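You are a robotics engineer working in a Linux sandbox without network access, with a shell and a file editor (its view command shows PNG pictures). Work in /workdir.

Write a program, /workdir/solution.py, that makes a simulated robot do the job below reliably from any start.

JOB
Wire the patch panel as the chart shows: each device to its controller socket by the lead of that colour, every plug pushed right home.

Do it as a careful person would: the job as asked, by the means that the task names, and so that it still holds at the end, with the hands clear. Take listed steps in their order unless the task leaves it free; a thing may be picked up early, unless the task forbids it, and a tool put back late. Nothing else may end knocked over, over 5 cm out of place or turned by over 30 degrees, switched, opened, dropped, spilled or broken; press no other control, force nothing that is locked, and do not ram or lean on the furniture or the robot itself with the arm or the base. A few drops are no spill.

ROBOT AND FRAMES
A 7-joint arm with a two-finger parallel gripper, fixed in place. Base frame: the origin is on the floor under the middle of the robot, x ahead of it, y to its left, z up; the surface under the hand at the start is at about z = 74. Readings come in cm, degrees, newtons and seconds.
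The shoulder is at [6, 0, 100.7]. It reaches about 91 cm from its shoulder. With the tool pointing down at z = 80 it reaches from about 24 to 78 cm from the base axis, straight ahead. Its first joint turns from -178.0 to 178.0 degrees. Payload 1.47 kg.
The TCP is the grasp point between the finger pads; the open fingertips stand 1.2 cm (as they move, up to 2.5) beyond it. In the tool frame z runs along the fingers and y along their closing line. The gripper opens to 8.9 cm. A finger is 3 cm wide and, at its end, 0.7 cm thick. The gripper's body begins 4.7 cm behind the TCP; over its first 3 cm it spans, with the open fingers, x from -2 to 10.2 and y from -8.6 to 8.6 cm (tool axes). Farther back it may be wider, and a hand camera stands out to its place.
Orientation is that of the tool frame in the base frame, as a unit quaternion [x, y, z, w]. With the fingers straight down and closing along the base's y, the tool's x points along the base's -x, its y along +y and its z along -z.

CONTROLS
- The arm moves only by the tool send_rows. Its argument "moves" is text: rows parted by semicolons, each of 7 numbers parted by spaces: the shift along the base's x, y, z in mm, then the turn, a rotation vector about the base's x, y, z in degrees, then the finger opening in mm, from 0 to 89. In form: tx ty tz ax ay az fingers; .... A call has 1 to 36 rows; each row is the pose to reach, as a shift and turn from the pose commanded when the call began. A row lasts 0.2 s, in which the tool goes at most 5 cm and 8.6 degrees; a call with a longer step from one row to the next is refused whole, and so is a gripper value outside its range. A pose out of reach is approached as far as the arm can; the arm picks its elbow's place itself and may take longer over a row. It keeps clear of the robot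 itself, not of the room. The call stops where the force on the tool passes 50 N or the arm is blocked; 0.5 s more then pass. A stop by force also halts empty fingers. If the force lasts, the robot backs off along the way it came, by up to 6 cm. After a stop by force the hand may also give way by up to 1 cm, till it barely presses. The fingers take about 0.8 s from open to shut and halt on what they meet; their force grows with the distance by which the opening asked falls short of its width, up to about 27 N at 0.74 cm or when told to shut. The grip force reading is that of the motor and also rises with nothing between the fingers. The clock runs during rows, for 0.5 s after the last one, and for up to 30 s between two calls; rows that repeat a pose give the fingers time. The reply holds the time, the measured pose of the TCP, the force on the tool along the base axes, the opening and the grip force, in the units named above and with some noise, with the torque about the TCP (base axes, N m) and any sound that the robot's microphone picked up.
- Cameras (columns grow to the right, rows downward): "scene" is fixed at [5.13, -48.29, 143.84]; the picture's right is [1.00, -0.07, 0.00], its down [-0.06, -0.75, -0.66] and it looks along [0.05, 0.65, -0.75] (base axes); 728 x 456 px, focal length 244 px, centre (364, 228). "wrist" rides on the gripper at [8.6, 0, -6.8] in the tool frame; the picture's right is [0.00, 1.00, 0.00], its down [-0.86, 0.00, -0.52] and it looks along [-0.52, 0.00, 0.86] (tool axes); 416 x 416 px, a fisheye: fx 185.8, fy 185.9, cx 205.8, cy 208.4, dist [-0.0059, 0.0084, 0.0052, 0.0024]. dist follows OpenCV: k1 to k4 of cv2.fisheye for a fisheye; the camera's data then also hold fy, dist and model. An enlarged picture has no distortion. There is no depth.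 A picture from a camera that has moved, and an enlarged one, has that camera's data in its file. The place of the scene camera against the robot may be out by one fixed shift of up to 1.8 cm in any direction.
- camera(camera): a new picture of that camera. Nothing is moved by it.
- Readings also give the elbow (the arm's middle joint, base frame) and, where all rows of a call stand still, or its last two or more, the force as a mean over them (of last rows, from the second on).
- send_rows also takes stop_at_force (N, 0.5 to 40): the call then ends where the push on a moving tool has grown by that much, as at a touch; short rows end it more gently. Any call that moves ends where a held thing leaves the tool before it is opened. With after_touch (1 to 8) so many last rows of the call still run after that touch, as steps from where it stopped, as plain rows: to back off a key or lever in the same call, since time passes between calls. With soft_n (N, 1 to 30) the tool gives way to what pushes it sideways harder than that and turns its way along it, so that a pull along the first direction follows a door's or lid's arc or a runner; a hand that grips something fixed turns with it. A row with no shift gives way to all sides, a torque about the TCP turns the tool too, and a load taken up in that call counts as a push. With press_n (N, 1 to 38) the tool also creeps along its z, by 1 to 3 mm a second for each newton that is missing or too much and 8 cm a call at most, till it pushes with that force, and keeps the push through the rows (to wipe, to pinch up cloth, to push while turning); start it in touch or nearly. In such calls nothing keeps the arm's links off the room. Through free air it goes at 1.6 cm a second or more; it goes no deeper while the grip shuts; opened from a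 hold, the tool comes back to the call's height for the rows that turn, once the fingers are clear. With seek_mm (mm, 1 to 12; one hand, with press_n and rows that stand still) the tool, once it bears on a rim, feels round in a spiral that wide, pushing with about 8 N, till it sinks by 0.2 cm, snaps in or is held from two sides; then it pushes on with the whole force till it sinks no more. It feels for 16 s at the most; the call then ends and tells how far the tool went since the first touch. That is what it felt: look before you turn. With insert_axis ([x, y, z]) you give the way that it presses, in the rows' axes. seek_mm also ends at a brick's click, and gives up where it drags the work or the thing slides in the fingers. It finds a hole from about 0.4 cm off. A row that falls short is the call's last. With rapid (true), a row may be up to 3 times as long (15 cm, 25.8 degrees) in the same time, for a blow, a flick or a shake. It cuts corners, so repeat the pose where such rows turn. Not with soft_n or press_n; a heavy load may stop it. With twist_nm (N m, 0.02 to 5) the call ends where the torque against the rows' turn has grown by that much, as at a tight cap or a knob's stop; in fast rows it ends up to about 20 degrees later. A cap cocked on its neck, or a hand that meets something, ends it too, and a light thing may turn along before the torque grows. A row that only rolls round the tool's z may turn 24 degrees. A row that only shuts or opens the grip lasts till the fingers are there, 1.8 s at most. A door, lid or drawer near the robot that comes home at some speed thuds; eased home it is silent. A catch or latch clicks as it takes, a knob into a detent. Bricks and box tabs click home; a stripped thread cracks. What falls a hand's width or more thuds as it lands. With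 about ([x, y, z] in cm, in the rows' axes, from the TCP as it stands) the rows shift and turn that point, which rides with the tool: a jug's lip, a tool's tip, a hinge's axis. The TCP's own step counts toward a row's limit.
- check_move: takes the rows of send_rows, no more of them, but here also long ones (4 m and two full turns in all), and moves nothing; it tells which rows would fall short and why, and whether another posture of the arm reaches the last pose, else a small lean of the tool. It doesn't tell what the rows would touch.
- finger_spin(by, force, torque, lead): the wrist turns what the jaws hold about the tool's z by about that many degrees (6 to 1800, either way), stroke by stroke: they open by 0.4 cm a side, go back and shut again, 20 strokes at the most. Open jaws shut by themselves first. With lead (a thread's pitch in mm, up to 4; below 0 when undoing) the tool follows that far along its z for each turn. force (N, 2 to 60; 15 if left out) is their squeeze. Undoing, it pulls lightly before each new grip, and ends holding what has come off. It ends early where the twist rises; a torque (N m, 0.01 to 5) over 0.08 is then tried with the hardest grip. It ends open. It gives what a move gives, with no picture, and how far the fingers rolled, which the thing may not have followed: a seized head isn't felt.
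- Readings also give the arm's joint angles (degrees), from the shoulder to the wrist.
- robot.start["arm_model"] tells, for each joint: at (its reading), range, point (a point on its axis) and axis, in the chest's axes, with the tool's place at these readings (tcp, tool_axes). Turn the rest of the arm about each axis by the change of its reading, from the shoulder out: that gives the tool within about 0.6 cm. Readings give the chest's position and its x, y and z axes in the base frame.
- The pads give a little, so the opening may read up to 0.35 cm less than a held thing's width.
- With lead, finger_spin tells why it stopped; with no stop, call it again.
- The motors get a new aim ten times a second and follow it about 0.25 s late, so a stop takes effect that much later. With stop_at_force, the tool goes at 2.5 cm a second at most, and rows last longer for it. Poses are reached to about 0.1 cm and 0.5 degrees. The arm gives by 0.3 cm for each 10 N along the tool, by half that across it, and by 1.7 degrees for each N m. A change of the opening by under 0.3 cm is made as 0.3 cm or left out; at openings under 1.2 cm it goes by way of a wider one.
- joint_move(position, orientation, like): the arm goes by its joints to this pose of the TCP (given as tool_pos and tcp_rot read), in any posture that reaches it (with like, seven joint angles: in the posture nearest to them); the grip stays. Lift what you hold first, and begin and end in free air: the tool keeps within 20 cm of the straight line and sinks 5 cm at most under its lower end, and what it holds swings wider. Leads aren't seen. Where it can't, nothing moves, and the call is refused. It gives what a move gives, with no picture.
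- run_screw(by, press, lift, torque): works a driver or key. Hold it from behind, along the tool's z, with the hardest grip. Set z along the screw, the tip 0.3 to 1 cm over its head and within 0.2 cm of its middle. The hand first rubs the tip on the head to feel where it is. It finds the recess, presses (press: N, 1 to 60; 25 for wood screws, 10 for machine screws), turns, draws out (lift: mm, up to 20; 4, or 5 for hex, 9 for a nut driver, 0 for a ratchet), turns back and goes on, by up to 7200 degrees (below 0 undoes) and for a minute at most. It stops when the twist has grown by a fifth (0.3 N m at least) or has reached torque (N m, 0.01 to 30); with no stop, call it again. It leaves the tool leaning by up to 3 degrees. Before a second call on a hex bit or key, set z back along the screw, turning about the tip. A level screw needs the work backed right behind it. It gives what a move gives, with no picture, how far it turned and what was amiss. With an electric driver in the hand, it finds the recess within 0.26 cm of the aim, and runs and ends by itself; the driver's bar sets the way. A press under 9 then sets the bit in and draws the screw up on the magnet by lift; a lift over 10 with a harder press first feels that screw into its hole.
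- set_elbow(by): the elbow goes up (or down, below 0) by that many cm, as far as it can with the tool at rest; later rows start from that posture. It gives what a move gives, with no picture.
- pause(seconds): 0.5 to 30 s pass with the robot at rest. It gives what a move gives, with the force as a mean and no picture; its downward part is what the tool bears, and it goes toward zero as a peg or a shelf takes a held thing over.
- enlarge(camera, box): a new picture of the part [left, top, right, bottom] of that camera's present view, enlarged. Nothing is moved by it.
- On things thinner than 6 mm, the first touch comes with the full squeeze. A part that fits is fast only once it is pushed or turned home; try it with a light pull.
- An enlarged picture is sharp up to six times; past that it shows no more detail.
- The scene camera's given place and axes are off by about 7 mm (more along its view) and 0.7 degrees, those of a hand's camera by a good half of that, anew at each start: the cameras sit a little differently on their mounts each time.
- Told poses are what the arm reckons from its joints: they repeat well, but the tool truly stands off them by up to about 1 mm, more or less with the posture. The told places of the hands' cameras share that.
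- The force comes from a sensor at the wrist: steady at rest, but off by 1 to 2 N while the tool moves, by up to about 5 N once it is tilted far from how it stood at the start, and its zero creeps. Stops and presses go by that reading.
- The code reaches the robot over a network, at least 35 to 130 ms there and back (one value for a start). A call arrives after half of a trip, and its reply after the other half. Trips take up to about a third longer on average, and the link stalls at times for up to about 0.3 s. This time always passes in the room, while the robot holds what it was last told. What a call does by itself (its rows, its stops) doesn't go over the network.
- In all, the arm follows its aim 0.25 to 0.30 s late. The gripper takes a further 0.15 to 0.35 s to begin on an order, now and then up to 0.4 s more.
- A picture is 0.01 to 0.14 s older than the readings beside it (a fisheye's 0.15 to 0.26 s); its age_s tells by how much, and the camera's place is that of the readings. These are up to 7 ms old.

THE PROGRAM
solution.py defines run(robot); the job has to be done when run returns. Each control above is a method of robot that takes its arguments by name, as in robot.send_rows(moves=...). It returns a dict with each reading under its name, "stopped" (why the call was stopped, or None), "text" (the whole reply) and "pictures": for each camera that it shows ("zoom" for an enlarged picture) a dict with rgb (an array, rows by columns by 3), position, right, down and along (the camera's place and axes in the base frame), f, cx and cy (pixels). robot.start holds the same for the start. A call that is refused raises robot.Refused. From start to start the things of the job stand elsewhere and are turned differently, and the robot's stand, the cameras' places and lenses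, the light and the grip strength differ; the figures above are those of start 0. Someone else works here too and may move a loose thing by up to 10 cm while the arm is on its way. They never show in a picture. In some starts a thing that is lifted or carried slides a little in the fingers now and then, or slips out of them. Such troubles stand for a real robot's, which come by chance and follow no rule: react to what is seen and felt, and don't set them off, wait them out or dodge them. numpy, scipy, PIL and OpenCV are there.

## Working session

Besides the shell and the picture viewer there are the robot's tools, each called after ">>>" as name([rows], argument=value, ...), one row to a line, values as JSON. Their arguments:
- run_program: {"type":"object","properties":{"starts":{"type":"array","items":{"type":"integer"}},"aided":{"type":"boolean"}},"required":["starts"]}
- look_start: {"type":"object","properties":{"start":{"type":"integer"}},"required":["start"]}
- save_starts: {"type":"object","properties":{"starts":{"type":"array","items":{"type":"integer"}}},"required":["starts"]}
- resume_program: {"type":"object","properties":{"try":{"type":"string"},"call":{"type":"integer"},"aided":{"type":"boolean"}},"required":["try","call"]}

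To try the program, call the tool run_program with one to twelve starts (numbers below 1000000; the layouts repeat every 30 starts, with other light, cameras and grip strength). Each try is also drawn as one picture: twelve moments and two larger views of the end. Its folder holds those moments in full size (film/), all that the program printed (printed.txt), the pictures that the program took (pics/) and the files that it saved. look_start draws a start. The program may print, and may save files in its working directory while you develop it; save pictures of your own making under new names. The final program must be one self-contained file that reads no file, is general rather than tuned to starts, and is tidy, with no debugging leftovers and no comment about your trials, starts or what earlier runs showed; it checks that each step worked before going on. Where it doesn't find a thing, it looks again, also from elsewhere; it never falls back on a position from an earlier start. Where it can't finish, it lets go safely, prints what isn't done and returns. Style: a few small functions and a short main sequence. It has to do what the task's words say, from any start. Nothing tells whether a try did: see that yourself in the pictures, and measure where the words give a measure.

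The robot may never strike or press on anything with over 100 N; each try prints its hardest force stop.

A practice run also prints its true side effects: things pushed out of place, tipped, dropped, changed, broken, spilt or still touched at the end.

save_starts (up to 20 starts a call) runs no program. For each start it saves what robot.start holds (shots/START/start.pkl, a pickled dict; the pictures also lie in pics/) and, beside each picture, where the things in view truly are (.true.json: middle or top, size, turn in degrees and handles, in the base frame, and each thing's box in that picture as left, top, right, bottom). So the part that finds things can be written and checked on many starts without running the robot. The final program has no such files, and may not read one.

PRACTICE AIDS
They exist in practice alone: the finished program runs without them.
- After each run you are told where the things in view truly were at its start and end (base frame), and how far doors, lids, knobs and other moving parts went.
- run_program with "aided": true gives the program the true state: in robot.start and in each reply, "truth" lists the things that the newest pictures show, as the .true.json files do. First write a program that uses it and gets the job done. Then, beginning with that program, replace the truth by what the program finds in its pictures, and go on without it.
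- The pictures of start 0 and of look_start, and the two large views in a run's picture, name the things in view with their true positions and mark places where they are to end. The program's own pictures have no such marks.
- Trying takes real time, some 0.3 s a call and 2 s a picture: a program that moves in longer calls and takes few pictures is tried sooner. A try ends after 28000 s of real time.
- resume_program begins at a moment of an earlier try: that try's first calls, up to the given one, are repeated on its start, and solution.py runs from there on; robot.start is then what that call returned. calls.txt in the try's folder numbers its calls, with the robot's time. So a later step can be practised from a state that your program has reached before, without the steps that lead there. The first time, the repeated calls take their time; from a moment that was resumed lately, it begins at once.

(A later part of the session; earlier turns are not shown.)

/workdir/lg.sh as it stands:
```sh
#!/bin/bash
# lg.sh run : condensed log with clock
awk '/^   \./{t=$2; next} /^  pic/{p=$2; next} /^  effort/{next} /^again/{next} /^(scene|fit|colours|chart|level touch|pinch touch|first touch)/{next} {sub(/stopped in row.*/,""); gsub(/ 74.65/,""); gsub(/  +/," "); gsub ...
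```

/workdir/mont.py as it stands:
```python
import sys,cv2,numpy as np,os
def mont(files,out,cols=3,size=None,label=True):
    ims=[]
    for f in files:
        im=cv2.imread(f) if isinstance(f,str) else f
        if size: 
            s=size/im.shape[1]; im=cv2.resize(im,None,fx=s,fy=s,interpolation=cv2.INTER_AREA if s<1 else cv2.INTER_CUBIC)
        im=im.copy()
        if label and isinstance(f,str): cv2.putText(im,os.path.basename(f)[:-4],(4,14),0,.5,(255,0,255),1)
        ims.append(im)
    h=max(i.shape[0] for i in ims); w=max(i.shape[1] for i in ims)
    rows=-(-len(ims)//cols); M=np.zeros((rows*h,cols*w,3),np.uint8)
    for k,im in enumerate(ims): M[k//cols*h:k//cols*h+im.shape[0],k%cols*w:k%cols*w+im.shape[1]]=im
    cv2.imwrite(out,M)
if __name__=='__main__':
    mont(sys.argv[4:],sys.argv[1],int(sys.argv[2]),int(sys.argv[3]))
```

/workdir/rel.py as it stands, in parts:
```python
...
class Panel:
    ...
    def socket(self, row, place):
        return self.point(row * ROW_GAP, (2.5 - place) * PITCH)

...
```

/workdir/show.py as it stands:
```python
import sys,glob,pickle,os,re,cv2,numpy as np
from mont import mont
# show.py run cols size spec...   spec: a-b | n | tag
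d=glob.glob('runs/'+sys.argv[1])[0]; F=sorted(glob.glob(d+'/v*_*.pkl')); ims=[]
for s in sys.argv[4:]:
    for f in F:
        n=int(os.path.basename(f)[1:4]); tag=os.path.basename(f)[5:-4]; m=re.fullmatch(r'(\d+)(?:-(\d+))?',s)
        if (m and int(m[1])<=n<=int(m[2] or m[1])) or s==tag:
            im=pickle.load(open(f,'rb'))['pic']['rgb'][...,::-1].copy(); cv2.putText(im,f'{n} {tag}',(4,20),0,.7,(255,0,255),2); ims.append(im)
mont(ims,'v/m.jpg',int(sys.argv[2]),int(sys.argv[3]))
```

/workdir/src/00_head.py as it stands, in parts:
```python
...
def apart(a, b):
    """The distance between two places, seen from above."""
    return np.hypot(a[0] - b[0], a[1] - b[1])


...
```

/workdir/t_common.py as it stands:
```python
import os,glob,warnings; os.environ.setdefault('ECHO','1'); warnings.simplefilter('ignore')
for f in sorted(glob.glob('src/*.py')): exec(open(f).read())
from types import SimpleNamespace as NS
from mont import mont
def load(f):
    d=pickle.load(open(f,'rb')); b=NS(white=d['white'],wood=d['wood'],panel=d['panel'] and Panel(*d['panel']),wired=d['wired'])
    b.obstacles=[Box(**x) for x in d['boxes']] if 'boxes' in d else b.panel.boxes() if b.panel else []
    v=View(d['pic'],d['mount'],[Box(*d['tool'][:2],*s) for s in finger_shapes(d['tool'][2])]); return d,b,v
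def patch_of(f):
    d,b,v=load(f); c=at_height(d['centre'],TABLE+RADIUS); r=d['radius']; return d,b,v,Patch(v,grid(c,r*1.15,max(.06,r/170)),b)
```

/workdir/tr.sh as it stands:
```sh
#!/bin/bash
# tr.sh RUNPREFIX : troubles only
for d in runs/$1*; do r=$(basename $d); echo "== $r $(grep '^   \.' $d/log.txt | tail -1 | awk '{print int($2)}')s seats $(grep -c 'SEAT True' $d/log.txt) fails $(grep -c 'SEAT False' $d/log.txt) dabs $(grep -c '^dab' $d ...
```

>>> run_program(starts=[34,37,40,42,44,45,46,47,50,52,53,54], aided=true)

```text
start 34: the program ran to its end; ended at 1488 s after 900 calls; force stops 0; side effects: none; picture: runs/021_start34/film.png
truly, at the start (base frame, cm): patch lead middle [53.3, 53.5, 74.2]; plug middle [42.1, 50.2, 74.6], turned -64.0 degrees; plug middle [43.9, 46.6, 74.6], turned -64.0 degrees; patch lead middle [75.0, 36.9, 74.2]; plug middle [65.7, 43.9, 74.6], turned -117.0 degrees; plug middle [63.9, 40.4, 74.6], turned -117.0 degrees; patch lead middle [55.5, 30.8, 74.2]; plug middle [44.5, 32.6, 74.6], turned -99.0 degrees; plug middle [43.9, 28.7, 74.6], turned -99.0 degrees; patch lead middle [58.6, -13.9, 74.2]; plug middle [47.3, -11.1, 74.6], turned -94.0 degrees; plug middle [47.1, -15.1, 74.6], turned -94.0 degrees; patch lead middle [54.1, -30.1, 74.2]; plug middle [45.6, -22.1, 74.6], turned -124.0 degrees; plug middle [43.4, -25.4, 74.6], turned -124.0 degrees; patch lead middle [74.0, -29.5, 74.2]
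truly, at the end (base frame, cm): patch lead middle [58.8, 0.2, 80.9]; plug middle [56.8, -2.0, 78.5], turned 138.0 degrees; plug middle [63.8, 7.6, 78.5], turned -146.0 degrees; patch lead middle [59.9, 23.4, 80.1]; plug middle [63.8, 22.0, 78.5], turned 65.0 degrees; plug middle [56.8, 17.2, 78.5], turned -37.0 degrees; patch lead middle [59.5, 0.3, 82.6]; plug middle [56.8, 2.8, 78.5], turned 35.0 degrees; plug middle [63.8, -2.0, 78.5], turned -6.0 degrees; patch lead middle [66.8, 18.1, 80.5]; plug middle [56.8, 22.0, 78.5], turned -142.0 degrees; plug middle [63.8, 12.4, 78.5], turned -15.0 degrees; patch lead middle [60.1, 9.4, 79.9]; plug middle [56.8, 7.6, 78.5], turned 177.0 degrees; plug middle [63.8, 2.8, 78.5], turned 3.0 degrees; patch lead middle [62.3, 7.9, 82.1]
Every lead is plugged in as the chart shows.

start 37: the program ran to its end; ended at 1621 s after 962 calls; force stops 0; side effects: none; picture: runs/021_start37/film.png
truly, at the start (base frame, cm): patch lead middle [68.8, 37.4, 74.2]; plug middle [60.7, 45.9, 74.6], turned -127.0 degrees; plug middle [58.4, 42.6, 74.6], turned -127.0 degrees; patch lead middle [53.9, 20.3, 74.2]; plug middle [42.3, 21.0, 74.6], turned -84.0 degrees; plug middle [42.7, 17.0, 74.6], turned -84.0 degrees; patch lead middle [68.1, 20.0, 74.3]; plug middle [57.6, 24.8, 74.6], turned -108.0 degrees; plug middle [56.4, 21.0, 74.6], turned -108.0 degrees; patch lead middle [77.7, -25.0, 74.2]; plug middle [68.6, -24.9, 74.6], turned -90.0 degrees; plug middle [68.6, -28.9, 74.6], turned -90.0 degrees; patch lead middle [62.5, -29.9, 74.3]; plug middle [52.1, -24.1, 74.6], turned -104.0 degrees; plug middle [51.1, -28.0, 74.6], turned -104.0 degrees; patch lead middle [53.8, -34.3, 74.2]
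truly, at the end (base frame, cm): patch lead middle [63.3, -5.6, 80.7]; plug middle [63.8, -2.4, 78.5], turned 101.0 degrees; plug middle [56.8, -12.0, 78.5], turned -30.0 degrees; patch lead middle [62.1, 13.3, 79.7]; plug middle [63.8, 12.0, 78.5], turned 102.0 degrees; plug middle [56.8, 7.2, 78.5], turned -27.0 degrees; patch lead middle [60.8, -2.7, 83.4]; plug middle [56.8, -7.2, 78.5], turned -20.0 degrees; plug middle [63.8, -12.0, 78.5], turned -12.0 degrees; patch lead middle [65.4, 8.6, 79.3]; plug middle [56.8, 12.0, 78.5], turned -134.0 degrees; plug middle [63.8, 2.4, 78.5], turned -15.0 degrees; patch lead middle [58.1, -1.7, 81.3]; plug middle [56.8, -2.4, 78.5], turned -154.0 degrees; plug middle [63.8, -7.2, 78.5], turned 133.0 degrees; patch lead middle [63.3, -1.9, 82.4]
Every lead is plugged in as the chart shows.

start 40: the program ran to its end; ended at 2034 s after 1223 calls; force stops 0; side effects: none; picture: runs/021_start40/film.png
truly, at the start (base frame, cm): patch lead middle [52.3, 34.4, 74.2]; plug middle [41.6, 30.2, 74.6], turned -62.0 degrees; plug middle [43.5, 26.6, 74.6], turned -62.0 degrees; patch lead middle [68.5, 27.3, 74.2]; plug middle [60.2, 35.5, 74.6], turned -124.0 degrees; plug middle [57.9, 32.2, 74.6], turned -124.0 degrees; patch lead middle [59.7, 21.7, 74.2]; plug middle [48.0, 20.7, 74.6], turned -75.0 degrees; plug middle [49.1, 16.8, 74.6], turned -75.0 degrees; patch lead middle [74.1, -24.7, 75.9]; plug middle [63.5, -22.9, 74.6], turned -101.0 degrees; plug middle [62.7, -26.8, 74.6], turned -101.0 degrees; patch lead middle [69.9, -27.6, 74.2]; plug middle [59.7, -33.3, 74.6], turned -50.0 degrees; plug middle [62.3, -36.4, 74.6], turned -50.0 degrees; patch lead middle [65.0, -41.0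, 74.2]
truly, at the end (base frame, cm): patch lead middle [64.0, -5.4, 81.3]; plug middle [63.8, -2.4, 78.5], turned 148.0 degrees; plug middle [56.8, -12.0, 78.5], turned -18.0 degrees; patch lead middle [58.0, 4.6, 80.4]; plug middle [63.8, 12.0, 78.5], turned -161.0 degrees; plug middle [56.8, 7.2, 78.5], turned 3.0 degrees; patch lead middle [58.0, -14.4, 79.9]; plug middle [63.8, -12.0, 78.5], turned 23.0 degrees; plug middle [56.8, -7.2, 78.5], turned -20.0 degrees; patch lead middle [58.6, 6.5, 80.5]; plug middle [56.8, 12.0, 78.5], turned -123.0 degrees; plug middle [63.8, 2.4, 78.5], turned 105.0 degrees; patch lead middle [58.1, -1.9, 80.5]; plug middle [56.8, -2.4, 78.5], turned -148.0 degrees; plug middle [63.8, -7.2, 78.5], turned 119.0 degrees; patch lead middle [60.3, 1.6, 84.2]
Every lead is plugged in as the chart shows.

start 42: the program ran to its end; ended at 1165 s after 710 calls; force stops 0; side effects: none; picture: runs/021_start42/film.png
truly, at the start (base frame, cm): patch lead middle [48.4, 27.3, 74.2]; plug middle [40.7, 36.0, 74.6], turned -129.0 degrees; plug middle [38.2, 32.9, 74.6], turned -129.0 degrees; patch lead middle [68.9, 35.1, 74.2]; plug middle [57.4, 37.2, 74.6], turned -90.0 degrees; plug middle [57.4, 33.2, 74.6], turned -90.0 degrees; patch lead middle [58.2, 19.5, 74.2]; plug middle [47.8, 22.5, 74.6], turned -112.0 degrees; plug middle [46.4, 18.8, 74.6], turned -112.0 degrees; patch lead middle [50.9, -20.2, 74.2]; plug middle [39.6, -16.9, 74.6], turned -92.0 degrees; plug middle [39.5, -20.9, 74.6], turned -92.0 degrees; patch lead middle [71.3, -32.2, 74.2]; plug middle [59.6, -32.8, 74.6], turned -77.0 degrees; plug middle [60.5, -36.7, 74.6], turned -77.0 degrees; patch lead middle [50.1, -43.2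, 74.2]
truly, at the end (base frame, cm): patch lead middle [52.9, -3.6, 79.8]; plug middle [51.8, -12.0, 78.5], turned -20.0 degrees; plug middle [58.8, -2.4, 78.5], turned -60.0 degrees; patch lead middle [57.4, 13.0, 79.7]; plug middle [58.8, 12.0, 78.5], turned 70.0 degrees; plug middle [51.8, 7.2, 78.5], turned -37.0 degrees; patch lead middle [55.1, -2.7, 82.4]; plug middle [51.8, -7.2, 78.5], turned -21.0 degrees; plug middle [58.8, -12.0, 78.5], turned 5.0 degrees; patch lead middle [56.8, 4.7, 79.9]; plug middle [51.8, 12.0, 78.5], turned -157.0 degrees; plug middle [58.8, 2.4, 78.5], turned 120.0 degrees; patch lead middle [53.5, -1.4, 80.9]; plug middle [51.8, -2.4, 78.5], turned -142.0 degrees; plug middle [58.8, -7.2, 78.5], turned 115.0 degrees; patch lead middle [59.5, 0.0, 82.1]
Every lead is plugged in as the chart shows.

start 44: the program ran to its end; ended at 1625 s after 1005 calls; force stops 0; side effects: none; picture: runs/021_start44/film.png
truly, at the start (base frame, cm): patch lead middle [61.1, 50.7, 74.4]; plug middle [50.1, 55.6, 74.6], turned -103.0 degrees; plug middle [49.8, 51.3, 74.7], turned -105.0 degrees; patch lead middle [56.6, 48.0, 74.2]; plug middle [45.1, 46.1, 74.6], turned -68.0 degrees; plug middle [46.5, 42.2, 74.6], turned -71.0 degrees; patch lead middle [74.3, 36.4, 74.2]; plug middle [62.7, 37.8, 74.6], turned -87.0 degrees; plug middle [63.0, 33.7, 74.6], turned -87.0 degrees; patch lead middle [68.6, -18.1, 74.2]; plug middle [57.4, -14.8, 74.6], turned -96.0 degrees; plug middle [57.0, -18.8, 74.6], turned -96.0 degrees; patch lead middle [54.0, -15.6, 74.2]; plug middle [42.8, -19.0, 74.6], turned -63.0 degrees; plug middle [44.5, -22.5, 74.6], turned -64.0 degrees; patch lead middle [52.8, -30.5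, 74.2]
truly, at the end (base frame, cm): patch lead middle [55.5, -0.5, 80.5]; plug middle [58.8, 7.6, 78.5], turned 47.0 degrees; plug middle [51.8, -2.0, 78.5], turned -35.0 degrees; patch lead middle [55.3, 16.3, 81.3]; plug middle [58.8, 22.0, 78.5], turned 35.0 degrees; plug middle [51.8, 17.2, 78.5], turned -35.0 degrees; patch lead middle [57.1, 7.4, 82.6]; plug middle [51.8, 2.8, 78.5], turned -17.0 degrees; plug middle [58.8, -2.0, 78.5], turned 3.0 degrees; patch lead middle [52.9, 13.9, 79.7]; plug middle [58.8, 12.4, 78.5], turned -65.0 degrees; plug middle [51.8, 22.0, 78.5], turned -159.0 degrees; patch lead middle [55.7, 10.4, 81.0]; plug middle [58.8, 2.8, 78.5], turned -79.0 degrees; plug middle [51.8, 7.6, 78.5], turned -158.0 degrees; patch lead middle [54.0, 17.9, 80.2]
Every lead is plugged in as the chart shows.

start 45: the program ran to its end; ended at 1354 s after 814 calls; force stops 0; side effects: none; picture: runs/021_start45/film.png
truly, at the start (base frame, cm): patch lead middle [52.1, 44.9, 74.2]; plug middle [41.6, 48.5, 74.6], turned -110.0 degrees; plug middle [40.2, 44.9, 74.6], turned -111.0 degrees; patch lead middle [61.4, 40.4, 74.2]; plug middle [49.8, 41.2, 74.6], turned -84.0 degrees; plug middle [50.2, 37.2, 74.6], turned -84.0 degrees; patch lead middle [48.9, 37.0, 74.9]; plug middle [41.9, 23.4, 74.6], turned 155.0 degrees; plug middle [42.2, 50.9, 74.8], turned 30.0 degrees; patch lead middle [65.1, -19.8, 74.2]; plug middle [54.5, -14.8, 74.6], turned -106.0 degrees; plug middle [53.5, -18.6, 74.6], turned -106.0 degrees; patch lead middle [57.4, -21.0, 74.5]; plug middle [45.6, -23.1, 74.6], turned -58.0 degrees; plug middle [47.8, -26.5, 74.6], turned -58.0 degrees; patch lead middle [74.8, -38.8, 74.2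]
truly, at the end (base frame, cm): patch lead middle [50.7, 0.1, 82.1]; plug middle [51.8, -7.0, 78.5], turned -17.0 degrees; plug middle [58.8, 2.6, 78.5], turned -106.0 degrees; patch lead middle [54.3, 11.3, 80.5]; plug middle [58.8, 17.0, 78.5], turned 65.0 degrees; plug middle [51.8, 12.2, 78.5], turned -37.0 degrees; patch lead middle [58.1, 1.3, 81.2]; plug middle [51.8, -2.2, 78.5], turned 148.0 degrees; plug middle [58.8, -7.0, 78.5], turned -53.0 degrees; patch lead middle [59.8, 17.1, 80.9]; plug middle [51.8, 17.0, 78.5], turned -29.0 degrees; plug middle [58.8, 7.4, 78.5], turned -60.0 degrees; patch lead middle [59.9, -1.1, 80.6]; plug middle [51.8, 2.6, 78.5], turned -151.0 degrees; plug middle [58.8, -2.2, 78.5], turned 109.0 degrees; patch lead middle [58.8, 4.3, 84.5]
Every lead is plugged in as the chart shows.

start 46: the program ran to its end; ended at 1641 s after 972 calls; force stops 0; side effects: none; picture: runs/021_start46/film.png
truly, at the start (base frame, cm): patch lead middle [50.0, 31.2, 74.8]; plug middle [40.1, 25.4, 74.6], turned -52.0 degrees; plug middle [42.6, 22.2, 74.6], turned -52.0 degrees; patch lead middle [60.0, 29.9, 74.2]; plug middle [48.8, 33.0, 74.6], turned -95.0 degrees; plug middle [48.4, 29.1, 74.6], turned -96.0 degrees; patch lead middle [48.9, 13.7, 74.2]; plug middle [38.1, 11.0, 74.6], turned -77.0 degrees; plug middle [39.0, 7.1, 74.6], turned -77.0 degrees; patch lead middle [56.4, -27.8, 74.2]; plug middle [44.8, -27.7, 74.6], turned -81.0 degrees; plug middle [45.4, -31.6, 74.6], turned -81.0 degrees; patch lead middle [50.9, -38.0, 74.2]; plug middle [39.4, -36.2, 74.6], turned -89.0 degrees; plug middle [39.5, -40.2, 74.6], turned -89.0 degrees; patch lead middle [53.9, -46.2, 74.2]
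truly, at the end (base frame, cm): patch lead middle [57.3, -10.7, 80.4]; plug middle [58.8, -7.4, 78.5], turned 47.0 degrees; plug middle [51.8, -17.0, 78.5], turned -35.0 degrees; patch lead middle [56.1, -1.3, 83.2]; plug middle [51.8, 2.2, 78.5], turned -24.0 degrees; plug middle [58.8, 7.0, 78.5], turned -105.0 degrees; patch lead middle [59.7, -9.7, 81.4]; plug middle [58.8, -17.0, 78.5], turned 168.0 degrees; plug middle [51.8, -12.2, 78.5], turned -22.0 degrees; patch lead middle [58.2, 2.6, 79.8]; plug middle [51.8, 7.0, 78.5], turned -143.0 degrees; plug middle [58.8, -2.6, 78.5], turned 65.0 degrees; patch lead middle [61.7, -7.7, 79.7]; plug middle [51.8, -7.4, 78.5], turned -142.0 degrees; plug middle [58.8, -12.2, 78.5], turned 5.0 degrees; patch lead middle [60.2, 1.6, 80.4]
Every lead is plugged in as the chart shows.

start 47: the program ran to its end; ended at 1357 s after 848 calls; force stops 0; side effects: none; picture: runs/021_start47/film.png
truly, at the start (base frame, cm): patch lead middle [47.1, 35.2, 74.2]; plug middle [38.5, 32.6, 74.6], turned -99.0 degrees; plug middle [37.9, 28.7, 74.6], turned -99.0 degrees; patch lead middle [60.7, 28.6, 74.4]; plug middle [51.4, 35.6, 74.7], turned -116.0 degrees; plug middle [49.5, 32.0, 74.7], turned -117.0 degrees; patch lead middle [55.7, 32.2, 74.2]; plug middle [45.5, 26.5, 74.6], turned -51.0 degrees; plug middle [48.1, 23.4, 74.6], turned -51.0 degrees; patch lead middle [63.6, -19.1, 74.2]; plug middle [51.8, -20.3, 74.6], turned -66.0 degrees; plug middle [53.4, -23.9, 74.6], turned -66.0 degrees; patch lead middle [53.4, -31.7, 74.4]; plug middle [44.3, -24.3, 74.6], turned -119.0 degrees; plug middle [42.4, -27.8, 74.6], turned -119.0 degrees; patch lead middle [48.0, -36.1, 74.2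]
truly, at the end (base frame, cm): patch lead middle [57.9, -11.6, 80.2]; plug middle [51.8, -12.0, 78.5], turned -20.0 degrees; plug middle [58.8, -2.4, 78.5], turned -124.0 degrees; patch lead middle [55.2, 3.9, 82.6]; plug middle [51.8, 7.2, 78.5], turned -27.0 degrees; plug middle [58.8, 12.0, 78.5], turned -96.0 degrees; patch lead middle [59.1, -3.9, 83.0]; plug middle [58.8, -12.0, 78.5], turned -64.0 degrees; plug middle [51.8, -7.2, 78.5], turned -28.0 degrees; patch lead middle [51.8, 4.8, 80.5]; plug middle [58.8, 2.4, 78.5], turned -69.0 degrees; plug middle [51.8, 12.0, 78.5], turned -159.0 degrees; patch lead middle [52.1, -2.6, 80.7]; plug middle [51.8, -2.4, 78.5], turned -144.0 degrees; plug middle [58.8, -7.2, 78.5], turned 116.0 degrees; patch lead middle [59.5, 1.5, 80.8]
Every lead is plugged in as the chart shows.

start 50: the program ran to its end; ended at 1180 s after 729 calls; force stops 0; side effects: none; picture: runs/021_start50/film.png
truly, at the start (base frame, cm): patch lead middle [58.7, 29.4, 74.7]; plug middle [49.1, 35.7, 74.6], turned -115.0 degrees; plug middle [47.4, 32.0, 74.6], turned -115.0 degrees; patch lead middle [68.9, 31.0, 74.2]; plug middle [57.2, 30.2, 74.6], turned -76.0 degrees; plug middle [58.2, 26.3, 74.6], turned -76.0 degrees; patch lead middle [66.9, 15.8, 74.2]; plug middle [56.6, 20.6, 74.6], turned -111.0 degrees; plug middle [55.2, 16.8, 74.6], turned -111.0 degrees; patch lead middle [61.5, -20.3, 77.3]; plug middle [51.9, -20.4, 74.6], turned -88.0 degrees; plug middle [52.1, -24.4, 74.6], turned -88.0 degrees; patch lead middle [55.3, -37.0, 74.4]; plug middle [47.4, -28.8, 74.6], turned -129.0 degrees; plug middle [44.8, -32.0, 74.6], turned -129.0 degrees; patch lead middle [66.4, -34.1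, 74.2]
truly, at the end (base frame, cm): patch lead middle [60.5, -9.5, 80.5]; plug middle [61.8, -17.0, 78.5], turned -1.0 degrees; plug middle [68.8, -7.4, 78.5], turned -80.0 degrees; patch lead middle [63.5, 8.5, 83.3]; plug middle [68.8, 7.0, 78.5], turned 72.0 degrees; plug middle [61.8, 2.2, 78.5], turned -31.0 degrees; patch lead middle [69.6, -10.0, 80.5]; plug middle [68.8, -17.0, 78.5], turned -100.0 degrees; plug middle [61.8, -12.2, 78.5], turned -18.0 degrees; patch lead middle [68.7, 2.4, 80.8]; plug middle [61.8, 7.0, 78.5], turned -165.0 degrees; plug middle [68.8, -2.6, 78.5], turned 19.0 degrees; patch lead middle [69.3, -11.9, 80.8]; plug middle [61.8, -7.4, 78.5], turned -153.0 degrees; plug middle [68.8, -12.2, 78.5], turned 75.0 degrees; patch lead middle [69.3, -5.3, 82.6]
Every lead is plugged in as the chart shows.

start 52: the program ran to its end; ended at 2009 s after 1218 calls; force stops 0; side effects: none; picture: runs/021_start52/film.png
truly, at the start (base frame, cm): patch lead middle [50.9, 26.2, 74.2]; plug middle [39.8, 22.7, 74.6], turned -62.0 degrees; plug middle [41.7, 19.2, 74.6], turned -62.0 degrees; patch lead middle [63.0, 23.2, 74.4]; plug middle [51.6, 26.8, 74.7], turned -99.0 degrees; plug middle [51.6, 22.4, 74.7], turned -97.0 degrees; patch lead middle [55.7, 19.0, 74.2]; plug middle [45.2, 13.8, 74.6], turned -53.0 degrees; plug middle [47.7, 10.6, 74.6], turned -56.0 degrees; patch lead middle [71.8, -39.7, 74.2]; plug middle [62.7, -32.4, 74.6], turned -119.0 degrees; plug middle [60.7, -35.9, 74.6], turned -119.0 degrees; patch lead middle [58.0, -38.6, 74.3]; plug middle [47.3, -33.5, 74.6], turned -100.0 degrees; plug middle [46.6, -37.5, 74.6], turned -100.0 degrees; patch lead middle [49.7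, -42.1, 74.2]
truly, at the end (base frame, cm): patch lead middle [61.6, -17.3, 81.1]; plug middle [58.8, -12.4, 78.5], turned -159.0 degrees; plug middle [51.8, -22.0, 78.5], turned -13.0 degrees; patch lead middle [57.4, 2.8, 79.5]; plug middle [58.8, 2.0, 78.5], turned 82.0 degrees; plug middle [51.8, -2.8, 78.5], turned -34.0 degrees; patch lead middle [59.7, -14.3, 82.7]; plug middle [58.8, -22.0, 78.5], turned -102.0 degrees; plug middle [51.8, -17.2, 78.5], turned -34.0 degrees; patch lead middle [53.9, -4.9, 80.3]; plug middle [51.8, 2.0, 78.5], turned -146.0 degrees; plug middle [58.8, -7.6, 78.5], turned 127.0 degrees; patch lead middle [52.9, -11.6, 80.4]; plug middle [51.8, -12.4, 78.5], turned -149.0 degrees; plug middle [58.8, -17.2, 78.5], turned 137.0 degrees; patch lead middle [53.9, -1.6, 80.5]
Every lead is plugged in as the chart shows.

start 53: the program ran to its end; ended at 1834 s after 1138 calls; force stops 0; side effects: none; picture: runs/021_start53/film.png
truly, at the start (base frame, cm): patch lead middle [47.4, 46.6, 74.2]; plug middle [36.4, 42.8, 74.6], turned -61.0 degrees; plug middle [38.3, 39.3, 74.6], turned -61.0 degrees; patch lead middle [52.2, 24.5, 74.2]; plug middle [40.6, 23.2, 74.6], turned -74.0 degrees; plug middle [41.7, 19.4, 74.6], turned -74.0 degrees; patch lead middle [49.5, 11.9, 78.6]; plug middle [39.9, 14.7, 74.6], turned -93.0 degrees; plug middle [39.7, 10.7, 74.6], turned -93.0 degrees; patch lead middle [71.6, -24.0, 74.2]; plug middle [59.9, -24.5, 74.6], turned -78.0 degrees; plug middle [60.8, -28.4, 74.6], turned -78.0 degrees; patch lead middle [52.0, -32.2, 74.2]; plug middle [40.5, -28.8, 74.6], turned -85.0 degrees; plug middle [40.8, -32.8, 74.6], turned -85.0 degrees; patch lead middle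 [59.2, -30.5, 74.3]
truly, at the end (base frame, cm): patch lead middle [59.5, -7.1, 80.3]; plug middle [58.8, -2.4, 78.5], turned 84.0 degrees; plug middle [51.8, -12.0, 78.5], turned -23.0 degrees; patch lead middle [56.1, 5.2, 79.2]; plug middle [51.8, 7.2, 78.5], turned -17.0 degrees; plug middle [58.8, 12.0, 78.5], turned -113.0 degrees; patch lead middle [58.9, -5.0, 79.7]; plug middle [58.8, -12.0, 78.5], turned -139.0 degrees; plug middle [51.8, -7.2, 78.5], turned -18.0 degrees; patch lead middle [58.5, 7.7, 80.8]; plug middle [51.8, 12.0, 78.5], turned -143.0 degrees; plug middle [58.8, 2.4, 78.5], turned 96.0 degrees; patch lead middle [58.6, -7.1, 80.9]; plug middle [51.8, -2.4, 78.5], turned -159.0 degrees; plug middle [58.8, -7.2, 78.5], turned 114.0 degrees; patch lead middle [53.7, -1.1, 82.6]
Every lead is plugged in as the chart shows.

start 54: the program ran to its end; ended at 2051 s after 1262 calls; force stops 0; side effects: none; picture: runs/021_start54/film.png
truly, at the start (base frame, cm): patch lead middle [61.3, 40.3, 74.2]; plug middle [49.9, 42.7, 74.6], turned -92.0 degrees; plug middle [49.8, 38.7, 74.6], turned -92.0 degrees; patch lead middle [72.0, 34.8, 74.2]; plug middle [60.3, 34.5, 74.6], turned -79.0 degrees; plug middle [61.1, 30.6, 74.6], turned -79.0 degrees; patch lead middle [59.8, 22.2, 74.2]; plug middle [49.5, 27.8, 74.6], turned -108.0 degrees; plug middle [48.3, 24.0, 74.6], turned -108.0 degrees; patch lead middle [50.1, -25.6, 74.2]; plug middle [41.1, -18.7, 74.6], turned -113.0 degrees; plug middle [38.7, -22.1, 74.6], turned -116.0 degrees; patch lead middle [59.3, -26.8, 74.3]; plug middle [50.2, -19.4, 74.6], turned -119.0 degrees; plug middle [47.9, -23.8, 74.6], turned -115.0 degrees; patch lead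 middle [55.8, -35.8, 74.2]
truly, at the end (base frame, cm): patch lead middle [56.3, -5.2, 80.3]; plug middle [58.8, -2.4, 78.5], turned 139.0 degrees; plug middle [51.8, -12.0, 78.5], turned -41.0 degrees; patch lead middle [57.1, 12.9, 79.7]; plug middle [58.8, 12.0, 78.5], turned 74.0 degrees; plug middle [51.8, 7.2, 78.5], turned -38.0 degrees; patch lead middle [58.8, -4.6, 81.9]; plug middle [51.8, -7.2, 78.5], turned 143.0 degrees; plug middle [58.8, -12.0, 78.5], turned -28.0 degrees; patch lead middle [59.8, 6.8, 80.5]; plug middle [51.8, 12.0, 78.5], turned -154.0 degrees; plug middle [58.8, 2.4, 78.5], turned 41.0 degrees; patch lead middle [55.4, -0.1, 79.5]; plug middle [58.8, -7.2, 78.5], turned -103.0 degrees; plug middle [51.8, -2.4, 78.5], turned -161.0 degrees; patch lead middle [53.6, 2.3, 86.0]
Every lead is plugged in as the chart shows.
```

```bash
cd /workdir; ./tr.sh 021 | cut -c1-130; for d in runs/021*; do grep '^scene' $d/log.txt | tail -1 | python -c "
import sys,ast
l=sys.stdin.read(); p=ast.literal_eval(l[l.index('['):]); print(len(p),sorted({x[2] for x in p}))"; done; grep -h '^ring' runs/021*/log.txt | awk '{print $NF}' | sort -n | tail -3; ls runs/021_start34 | grep -v pkl
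```

```text
== 021_start34 1488s seats 13 fails 1 dabs 34 wipes 1 lays 7 Every lead is plugged in as the chart shows.
<white (0,4) 540 p50 STUCK the white plug did not go home
<blue (1,4) 1022 p93 STUCK the blue lead is not where it was
<blue (1,4) 1046 p99 STUCK the blue lead is not where it was
<blue (1,4) 1076 p104 UNPLUG (0, 3) [ 0.01 -0.07 0. ] 1.28
<blue (1,4) 1105 p104 STUCK the blue lead has to be begun again
<blue (1,4) 1258 p116 SNAG 0 [0.06 0.08 1.56]
== 021_start37 1621s seats 12 fails 5 dabs 26 wipes 4 lays 11 Every lead is plugged in as the chart shows.
<white (0,4) 1243 p110 STUCK the fingers found no room beside the white lead
<white (0,4) 1300 p120 STUCK the fingers found no room beside the white lead
<white (0,4) 1492 p136 REGRIP 0.98
== 021_start40 2034s seats 14 fails 4 dabs 63 wipes 4 lays 9 Every lead is plugged in as the chart shows.
<white (1,5) 163 p24 STUCK the white lead is out of reach
<white (1,5) 188 p30 STUCK the white lead is out of reach
<white (1,5) 213 p36 STUCK the white lead is out of reach
<white (1,5) 244 p41 UNPLUG (0, 4) [ 0.03 0.03 -0.04] 1.27
<white (1,5) 273 p41 STUCK the white lead has to be begun again
<red (0,1) 937 p101 UNPLUG (0, 1) [-0.08 -0.06 0.04] 1.27
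<red (0,1) 966 p101 STUCK the red lead has to be begun again
<black (0,2) 1684 p144 REGRIP 0.96
<black (0,2) 1718 p145 STUCK the black plug did not go home
== 021_start42 1164s seats 12 fails 0 dabs 23 wipes 0 lays 7 Every lead is plugged in as the chart shows.
== 021_start44 1625s seats 12 fails 10 dabs 39 wipes 6 lays 7 Every lead is plugged in as the chart shows.
<red (0,1) 696 p65 REGRIP 1.04
<black (0,2) 1034 p86 REGRIP 0.88
<black (1,1) 1303 p98 STUCK the black plug did not go home
<white (1,5) 1568 p121 REGRIP 0.77
== 021_start45 1353s seats 13 fails 1 dabs 19 wipes 1 lays 9 Every lead is plugged in as the chart shows.
<yellow (0,0) 519 p56 UNPLUG (0, 0) [ 0.02 -0.03 -0.01] 1.27
<yellow (0,0) 548 p56 STUCK the yellow lead has to be begun again
== 021_start46 1640s seats 12 fails 3 dabs 76 wipes 4 lays 7 Every lead is plugged in as the chart shows.
<yellow (1,2) 369 p38 REGRIP 1.02
<black (1,1) 1055 p78 STUCK the black plug did not go home
<red (1,0) 1581 p115 REGRIP 1.01
== 021_start47 1357s seats 12 fails 2 dabs 41 wipes 1 lays 10 Every lead is plugged in as the chart shows.
<black (0,2) 658 p55 REGRIP 0.99
<black (1,1) 742 p60 REGRIP 1.02
== 021_start50 1179s seats 12 fails 1 dabs 21 wipes 0 lays 7 Every lead is plugged in as the chart shows.
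<black (1,1) 737 p71 REGRIP 0.76
<green (0,5) 820 p79 REFUSED row 1 steps farther than a row can; nothing moved
<green (0,5) 821 p79 STUCK a move was refused
<green (0,5) 822 p79 SHORT [-1.28 2.48 -7.25] 0.88
<green (0,5) 822 p79 SNAG 0 [-1.28 2.48 -1.37]
<green (0,5) 823 p79 SHORT [-1.31 2.31 -7.62] 0.0
<green (0,5) 823 p79 SNAG 0 [-1.31 2.31 -1.25]
<green (0,5) 824 p79 SHORT [-2.46 4.55 -5.68] 0.52
<green (0,5) 824 p79 SNAG 2.5 [-1.31 2.33 -1.27]
<green (0,5) 825 p79 SHORT [-3.56 6.68 -3.25] 0.1
<green (0,5) 825 p79 SNAG 5 [-1.26 2.24 -1.29]
<green (0,5) 830 p79 SHORT [ 0.02 0.06 -4.24] 0.0
<green (0,5) 830 p79 SNAG -3 [-1.36 2.72 8.51]
<green (0,5) 831 p79 SHORT [ 0. 0. -4.25] 0.0
== 021_start52 2009s seats 12 fails 13 dabs 59 wipes 8 lays 9 Every lead is plugged in as the chart shows.
<black (0,2) 702 p55 STUCK the black plug did not go home
<black (0,2) 784 p62 REGRIP 0.97
<black (0,2) 880 p64 REGRIP 0.99
<black (0,2) 1015 p69 STUCK the black plug did not go home
<black (0,2) 1127 p79 REGRIP 0.93
== 021_start53 1834s seats 13 fails 8 dabs 49 wipes 6 lays 9 Every lead is plugged in as the chart shows.
<yellow (1,2) 698 p58 REGRIP 0.99
<black (1,1) 1291 p108 REGRIP 0.91
<black (1,1) 1424 p113 STUCK the black plug did not go home
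<black (1,1) 1467 p118 UNPLUG (0, 2) [-0.04 0.04 0.03] 1.27
<black (1,1) 1497 p118 STUCK the black lead has to be begun again
<black (0,2) 1518 p123 STUCK the black lead is not where it was
== 021_start54 2050s seats 12 fails 12 dabs 89 wipes 9 lays 8 Every lead is plugged in as the chart shows.
<green (1,3) 741 p60 STUCK the green plug did not go home
<white (0,4) 1103 p80 REGRIP 0.93
<black (0,2) 1730 p117 STUCK the black plug did not go home
<black (0,2) 1856 p126 REGRIP 0.76
10 [78.5]
10 [78.5]
10 [78.5]
10 [78.5]
10 [78.5]
10 [78.5]
10 [78.5]
10 [78.5]
10 [78.5]
10 [78.5]
10 [78.5]
10 [78.5]
0.85
0.85
0.87
calls.txt
film
film.png
log.txt
pics
printed.txt
solution.py
```

```bash
cd /workdir; cat > t_black.py <<'E'
import sys,glob,pickle,numpy as np,os
os.environ['ECHO']=''
exec(open('t_common.py').read())
for r in sorted(glob.glob('runs/'+sys.argv[1]+'*')):
    last={}
    F=sorted(glob.glob(r+'/v*_*.pkl'))
    for f in F:
        d=pickle.load(open(f,'rb'))
        if not d.get('truth') or not d.get('panel'): continue
        P=Panel(*d['panel'])
        for s in ((0,2),(1,1)):
            for t in d['truth']:
                if s in d['wired'] and t['name']=='plug' and apart(t['centre'],P.socket(*s))<.3: last[s]=(os.path.basename(f)[1:4],t['centre'][2])
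    print(r,len(F),last)
E
python t_black.py 021; python show.py 021_start52 2 700 end
```

```text
runs/021_start34 136 {}
runs/021_start37 146 {}
runs/021_start40 170 {}
runs/021_start42 110 {}
runs/021_start44 126 {}
runs/021_start45 126 {}
runs/021_start46 120 {}
runs/021_start47 119 {}
runs/021_start50 111 {}
runs/021_start52 144 {}
runs/021_start53 147 {}
runs/021_start54 142 {}
```

View /workdir/v/m.jpg

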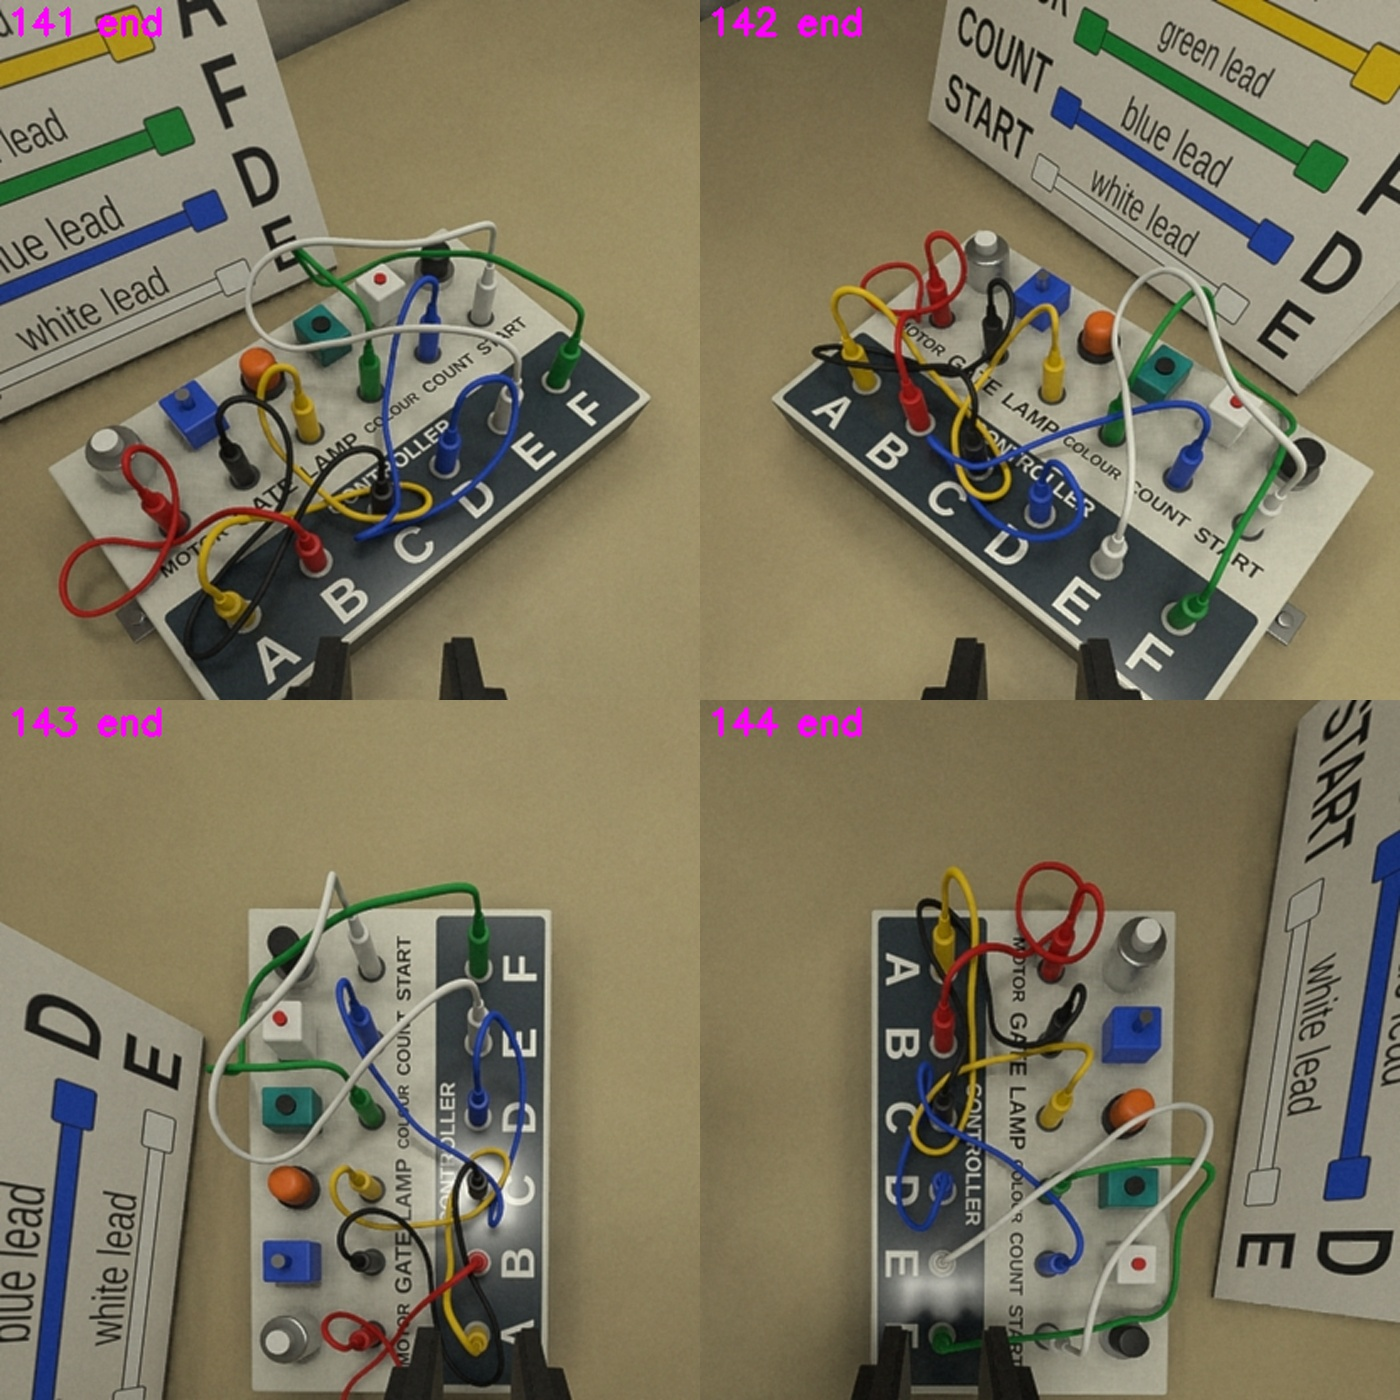

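```bash
cd /workdir; python - <<'E'
import pickle,glob,collections
F=sorted(glob.glob('runs/021_start52/v*_near.pkl'))
for f in F[-3:]:
    d=pickle.load(open(f,'rb')); t=d['truth']; print(f,t and len(t)); 
print([(x['name'],x.get('centre')) for x in t]); print(t[1])
E
grep -hE '^(SEAT|REGRIP|pin )' runs/021_start52/log.txt | cut -c1-150 | sed -n 8,60p
```

```text
runs/021_start52/v124_near.pkl 16
runs/021_start52/v134_near.pkl 16
runs/021_start52/v139_near.pkl 16
[('patch lead', [61.6, -17.2, 81.0]), ('plug', [58.8, -12.4, 78.5]), ('plug', [51.8, -22.0, 78.5]), ('patch lead', [57.4, 2.8, 79.5]), ('plug', [58.8, 2.0, 78.5]), ('plug', [51.8, -2.8, 78.5]), ('patch lead', [59.8, -14.4, 83.5]), ('plug', [59.1, -21.9, 80.9]), ('plug', [51.8, -17.2, 78.5]), ('patch lead', [53.9, -4.9, 80.3]), ('plug', [51.8, 2.0, 78.5]), ('plug', [58.8, -7.6, 78.5]), ('patch lead', [52.9, -11.6, 80.4]), ('plug', [51.8, -12.4, 78.5]), ('plug', [58.8, -17.2, 78.5]), ('patch lead', [53.9, -1.6, 80.5])]
{'name': 'plug', 'centre': [58.8, -12.4, 78.5], 'size': [1.3, 1.3, 5.0], 'yaw': -159.0, 'tilt': 1, 'foot_top_z': [76.0, 81.0]}
SEAT True 0.30:2 0.61:0 0.66:3 0.75:6 0.80:8 0.83:10 0.91:12 1.32:8*
pin <off0.72 y-0.00 p1 w1 sc0.61>
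SEAT False 0.44:2 0.71:1 0.81:4 0.89:6 0.95:9 1.00:11 1.04:15 1.28:13r 1.28:17 1.44:19r
pin <off0.43 y0.02 p1 w1 sc0.80>
SEAT False 0.76:3 0.86:5 0.89:8 0.95:11 1.10:10 1.17:13 1.18:17 1.39:17r 1.44:20r
pin <off0.44 y0.03 p1 w1 sc0.62>
SEAT False 0.59:2 0.72:5 0.98:4 1.05:7 1.11:9 1.15:11 1.23:14 1.41:14 1.45:17 1.60:18*r
pin <off0.16 y0.10 p1 w1 sc0.93>
SEAT False 0.38:3 0.67:1 0.73:4 0.80:7 0.84:8 0.93:12 1.06:12 1.06:16 1.13:19r
pin <off0.66 y-0.20 p1 w2 sc0.77>
SEAT False 0.27:2 0.59:1 0.66:4 0.71:7 0.74:8 0.79:13 0.82:16 0.87:18r 0.97:19r
REGRIP 0.97
SEAT False 0.97:4 1.00:8 1.08:10 1.12:13 1.12:17 1.26:16r 1.34:18r
pin <off0.37 y0.07 p0 w-1 sc0.73>
SEAT False 0.40:2 0.69:-0 0.75:3 0.81:8 0.82:9 0.89:13 0.92:14 0.96:18 1.06:20r
REGRIP 0.99
SEAT False 0.91:4 0.93:8 0.97:11 0.99:14 1.05:16 1.14:19r
pin <off0.48 y0.06 p0 w0 sc0.94>
SEAT False 0.38:3 0.67:1 0.75:5 0.79:6 0.89:10 0.93:13 0.97:14 1.14:15 1.22:18r
pin <off0.39 y0.03 p0 w0 sc0.63>
SEAT False 0.42:4 0.51:6 0.78:4 0.82:7 0.88:10 0.91:12 0.96:16 1.07:16r 1.19:18r
pin <off0.74 y0.01 p1 w-0 sc0.88>
SEAT False 0.32:3 0.60:2 0.69:5 0.74:8 0.75:10 0.80:13 0.85:15 0.94:18r 1.00:19r
REGRIP 0.93
SEAT False 0.88:4 0.88:8 0.89:12 0.93:14 0.97:19
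pin <off0.74 y0.01 p0 w0 sc0.69>
SEAT False 0.40:3 0.68:2 0.78:5 0.83:7 0.87:10 0.90:13 0.94:16 1.08:17r 1.24:17r 1.34:17r 1.50:20r
pin <off0.38 y0.04 p0 w0 sc0.82>
SEAT True 0.41:4 0.75:2 0.78:5 0.83:7 0.90:10 0.94:12 1.38:8*
pin <off0.78 y0.03 p8 w1 sc0.96>
SEAT True 0.37:3 0.47:5 0.73:4 0.77:6 0.82:7 0.89:10 0.92:13 0.94:15 1.01:16r 1.50:11*r
pin <off0.66 y-0.04 p2 w-1 sc0.67>
SEAT True 0.37:3 0.64:3 0.67:7 0.69:8 0.76:12 0.82:12 0.88:15 1.39:10*r
pin <off0.63 y-0.06 p1 w2 sc0.80>
SEAT True 0.41:3 0.68:1 0.76:4 0.83:7 0.88:8 0.90:11 0.96:13 1.38:7*
pin <off0.61 y-0.02 p1 w-0 sc0.80>
SEAT True 0.35:3 0.41:6 0.65:5 0.64:9 0.72:11 0.77:13 0.89:16 1.36:10*r
pin <off0.69 y-0.17 p1 w4 sc0.81>
SEAT True 0.42:3 0.71:2 0.74:4 0.81:7 0.86:9 0.92:12 0.95:13 1.00:17 1.42:11*r
pin <off0.75 y0.05 p5 w-1 sc0.87>
SEAT True 0.32:2 0.66:0 0.71:3 0.74:5 0.83:8 0.88:11 1.30:7*
pin <off0.50 y-0.00 p1 w-0 sc0.90>
SEAT True 0.29:3 0.39:6 0.64:4 0.64:8 0.66:12 0.66:13 0.71:15 0.95:14r 1.38:10*
```

```bash
cd /workdir; awk '/^   \./{t=$2} t>806 && t<850' runs/021_start50/log.txt | cut -c1-170 | head -60; grep -n -E '^ *[0-9]+ +8(1[6-9]|2[0-2])' runs/021_start50/calls.txt | cut -c1-300
```

```text
   . 806.8 [ 44.01 -31.96  86.6 ] [-0.9, 0.1, -0.5] 2.37 0.0 [  13   21  -56  118   23   52 -125]  
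  pic 78 close [145, 126, 266, 247]
again <green [ 43.99 -32.01  74.65] -112 0.00> -> <green [ 44.59 -27.54  74.65] -87 0.98>
ready <green [ 44.59 -27.54  74.65] -87 0.98> 0.0 -86.52
   . 808.4 [ 44.08 -31.98  94.  ] [-0.7, 0.2, -0.4] 2.37 0.0 [  17   13  -61  113   13   61 -118]  
   . 814.0 [ 44.47 -25.3   94.04] [-0.4, 0.8, 0.1] 2.37 0.1 [ -8  -3  -3 141 -80  60 131]  
   . 815.8 [ 44.45 -25.37  79.98] [-0.6, 1.0, 0.5] 2.37 0.0 [-11  20   0 138 -93  59 155]  
  pic 79 close [156, 211, 254, 310]
again <green [ 44.59 -27.54  74.65] -87 0.98> -> <green [ 44.57 -23.6   74.65] 100 0.94>
ready <green [ 44.57 -23.6   74.65] 100 0.94> 0.01 100.06
   . 820.7 [ 44.89 -25.71  78.65] [-2.2, -1.0, -1.1] 2.37 0.1 [-18  95 -94  47  92 151 175]  
REFUSED row 1 steps farther than a row can; nothing moved
   . 821.6 [ 44.88 -25.64  79.6 ] [-1.5, -0.2, -1.2] 2.37 0.1 [-17  92 -88  48  86 149 175]  
STUCK a move was refused
scene 80 fail [[68.8, -17.0, 78.5], [61.8, -12.2, 78.5], [61.8, 7.0, 78.5], [68.8, -2.6, 78.5], [61.8, -7.4, 78.5], [68.8, -12.2, 78.5]]
   . 822.7 [ 45.02 -25.9   79.88] [-1.7, 0.2, -0.9] 2.37 0.1 [-18  91 -88  47  86 149 175]  
SHORT [-1.28  2.48 -7.25] 0.88
SNAG 0 [-1.28  2.48 -1.37]
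   . 823.5 [ 44.99 -26.07  80.  ] [-1.6, -0.2, -1.0] 2.37 0.0 [-18  93 -92  46  89 150 175]  
SHORT [-1.31  2.31 -7.62] 0.0
SNAG 0 [-1.31  2.31 -1.25]
   . 824.3 [ 44.99 -26.05  79.98] [-2.2, -0.1, -0.9] 2.37 0.0 [-18  93 -92  45  89 150 175]  
SHORT [-2.46  4.55 -5.68] 0.52
SNAG 2.5 [-1.31  2.33 -1.27]
   . 825.1 [ 45.04 -26.14  79.96] [-2.0, -0.1, -0.7] 2.37 0.0 [-19  93 -92  45  89 150 176]  
SHORT [-3.56  6.68 -3.25] 0.1
SNAG 5 [-1.26  2.24 -1.29]
   . 829.7 [ 44.94 -25.68  89.66] [-2.1, -0.1, -0.6] 2.37 0.0 [-19  82 -89  45  80 156 175]  
   . 830.5 [ 44.94 -25.66  89.76] [-2.2, 0.0, -0.6] 2.37 0.0 [-19  82 -89  45  80 156 176]  
SHORT [ 0.02  0.06 -4.24] 0.0
SNAG -3 [-1.36  2.72  8.51]
   . 831.3 [ 44.94 -25.66  89.75] [-2.0, -0.2, -0.9] 2.37 0.1 [-19  82 -89  45  80 156 176]  
SHORT [ 0.    0.   -4.25] 0.0
   . 835.5 [ 41.47  -4.3  100.01] [-0.7, 0.0, 0.0] 2.37 0.1 [ -6 -35  -1 148   0  53   0]  
   . 836.7 [ 41.48  -4.26 100.04] [-0.9, -0.1, -0.1] 2.37 0.1 [ -6 -35   0 148   0  53   1]  
  pic 81 wide [91, 45, 319, 272]
   . 839.6 [ 49.72  29.62 100.04] [-1.1, 0.2, 0.0] 2.37 0.0 [ 30  -1   4 117   0  49   0]  
   . 841.5 [ 49.61  29.89 100.01] [-1.0, 0.4, -0.4] 2.37 0.1 [ 30   0   4 117   0  49   0]  
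  pic 82 wide [92, 45, 319, 272]
   . 845.0 [ 49.92 -34.48  99.96] [-1.1, 0.4, 0.3] 2.37 0.0 [-31   5  -7 110   1  50   0]  
   . 847.0 [ 49.78 -34.61 100.07] [-0.8, 0.5, 0.2] 2.37 0.1 [-31   5  -7 110   1  50  -1]  
  pic 83 wide [90, 45, 318, 272]
  effort <green [ 44.52 -24.27  74.65] -80 0.99> 0.0 0.0 False 19.31 0
  effort <green [29.78 13.03 74.65] 120 0.98> 0.0 0.0 False 24.2 0
  effort <red [58.47 26.43 74.65] -170 0.96> 0.0 0.0 False 33.86 0
  effort <red [57.74 30.44 74.65] -170 0.95> 0.01 0.0 False 37.38 0
PLUG <green [ 44.52 -24.27  74.65] -80 0.99> (0, 5)
ready <green [ 44.52 -24.27  74.65] -80 0.99> 0.0 -80.0
505:505 820.7 s send_rows
506:506 821.6 s joint_move
507:507 821.7 s enlarge
508:508 822.7 s send_rows
```

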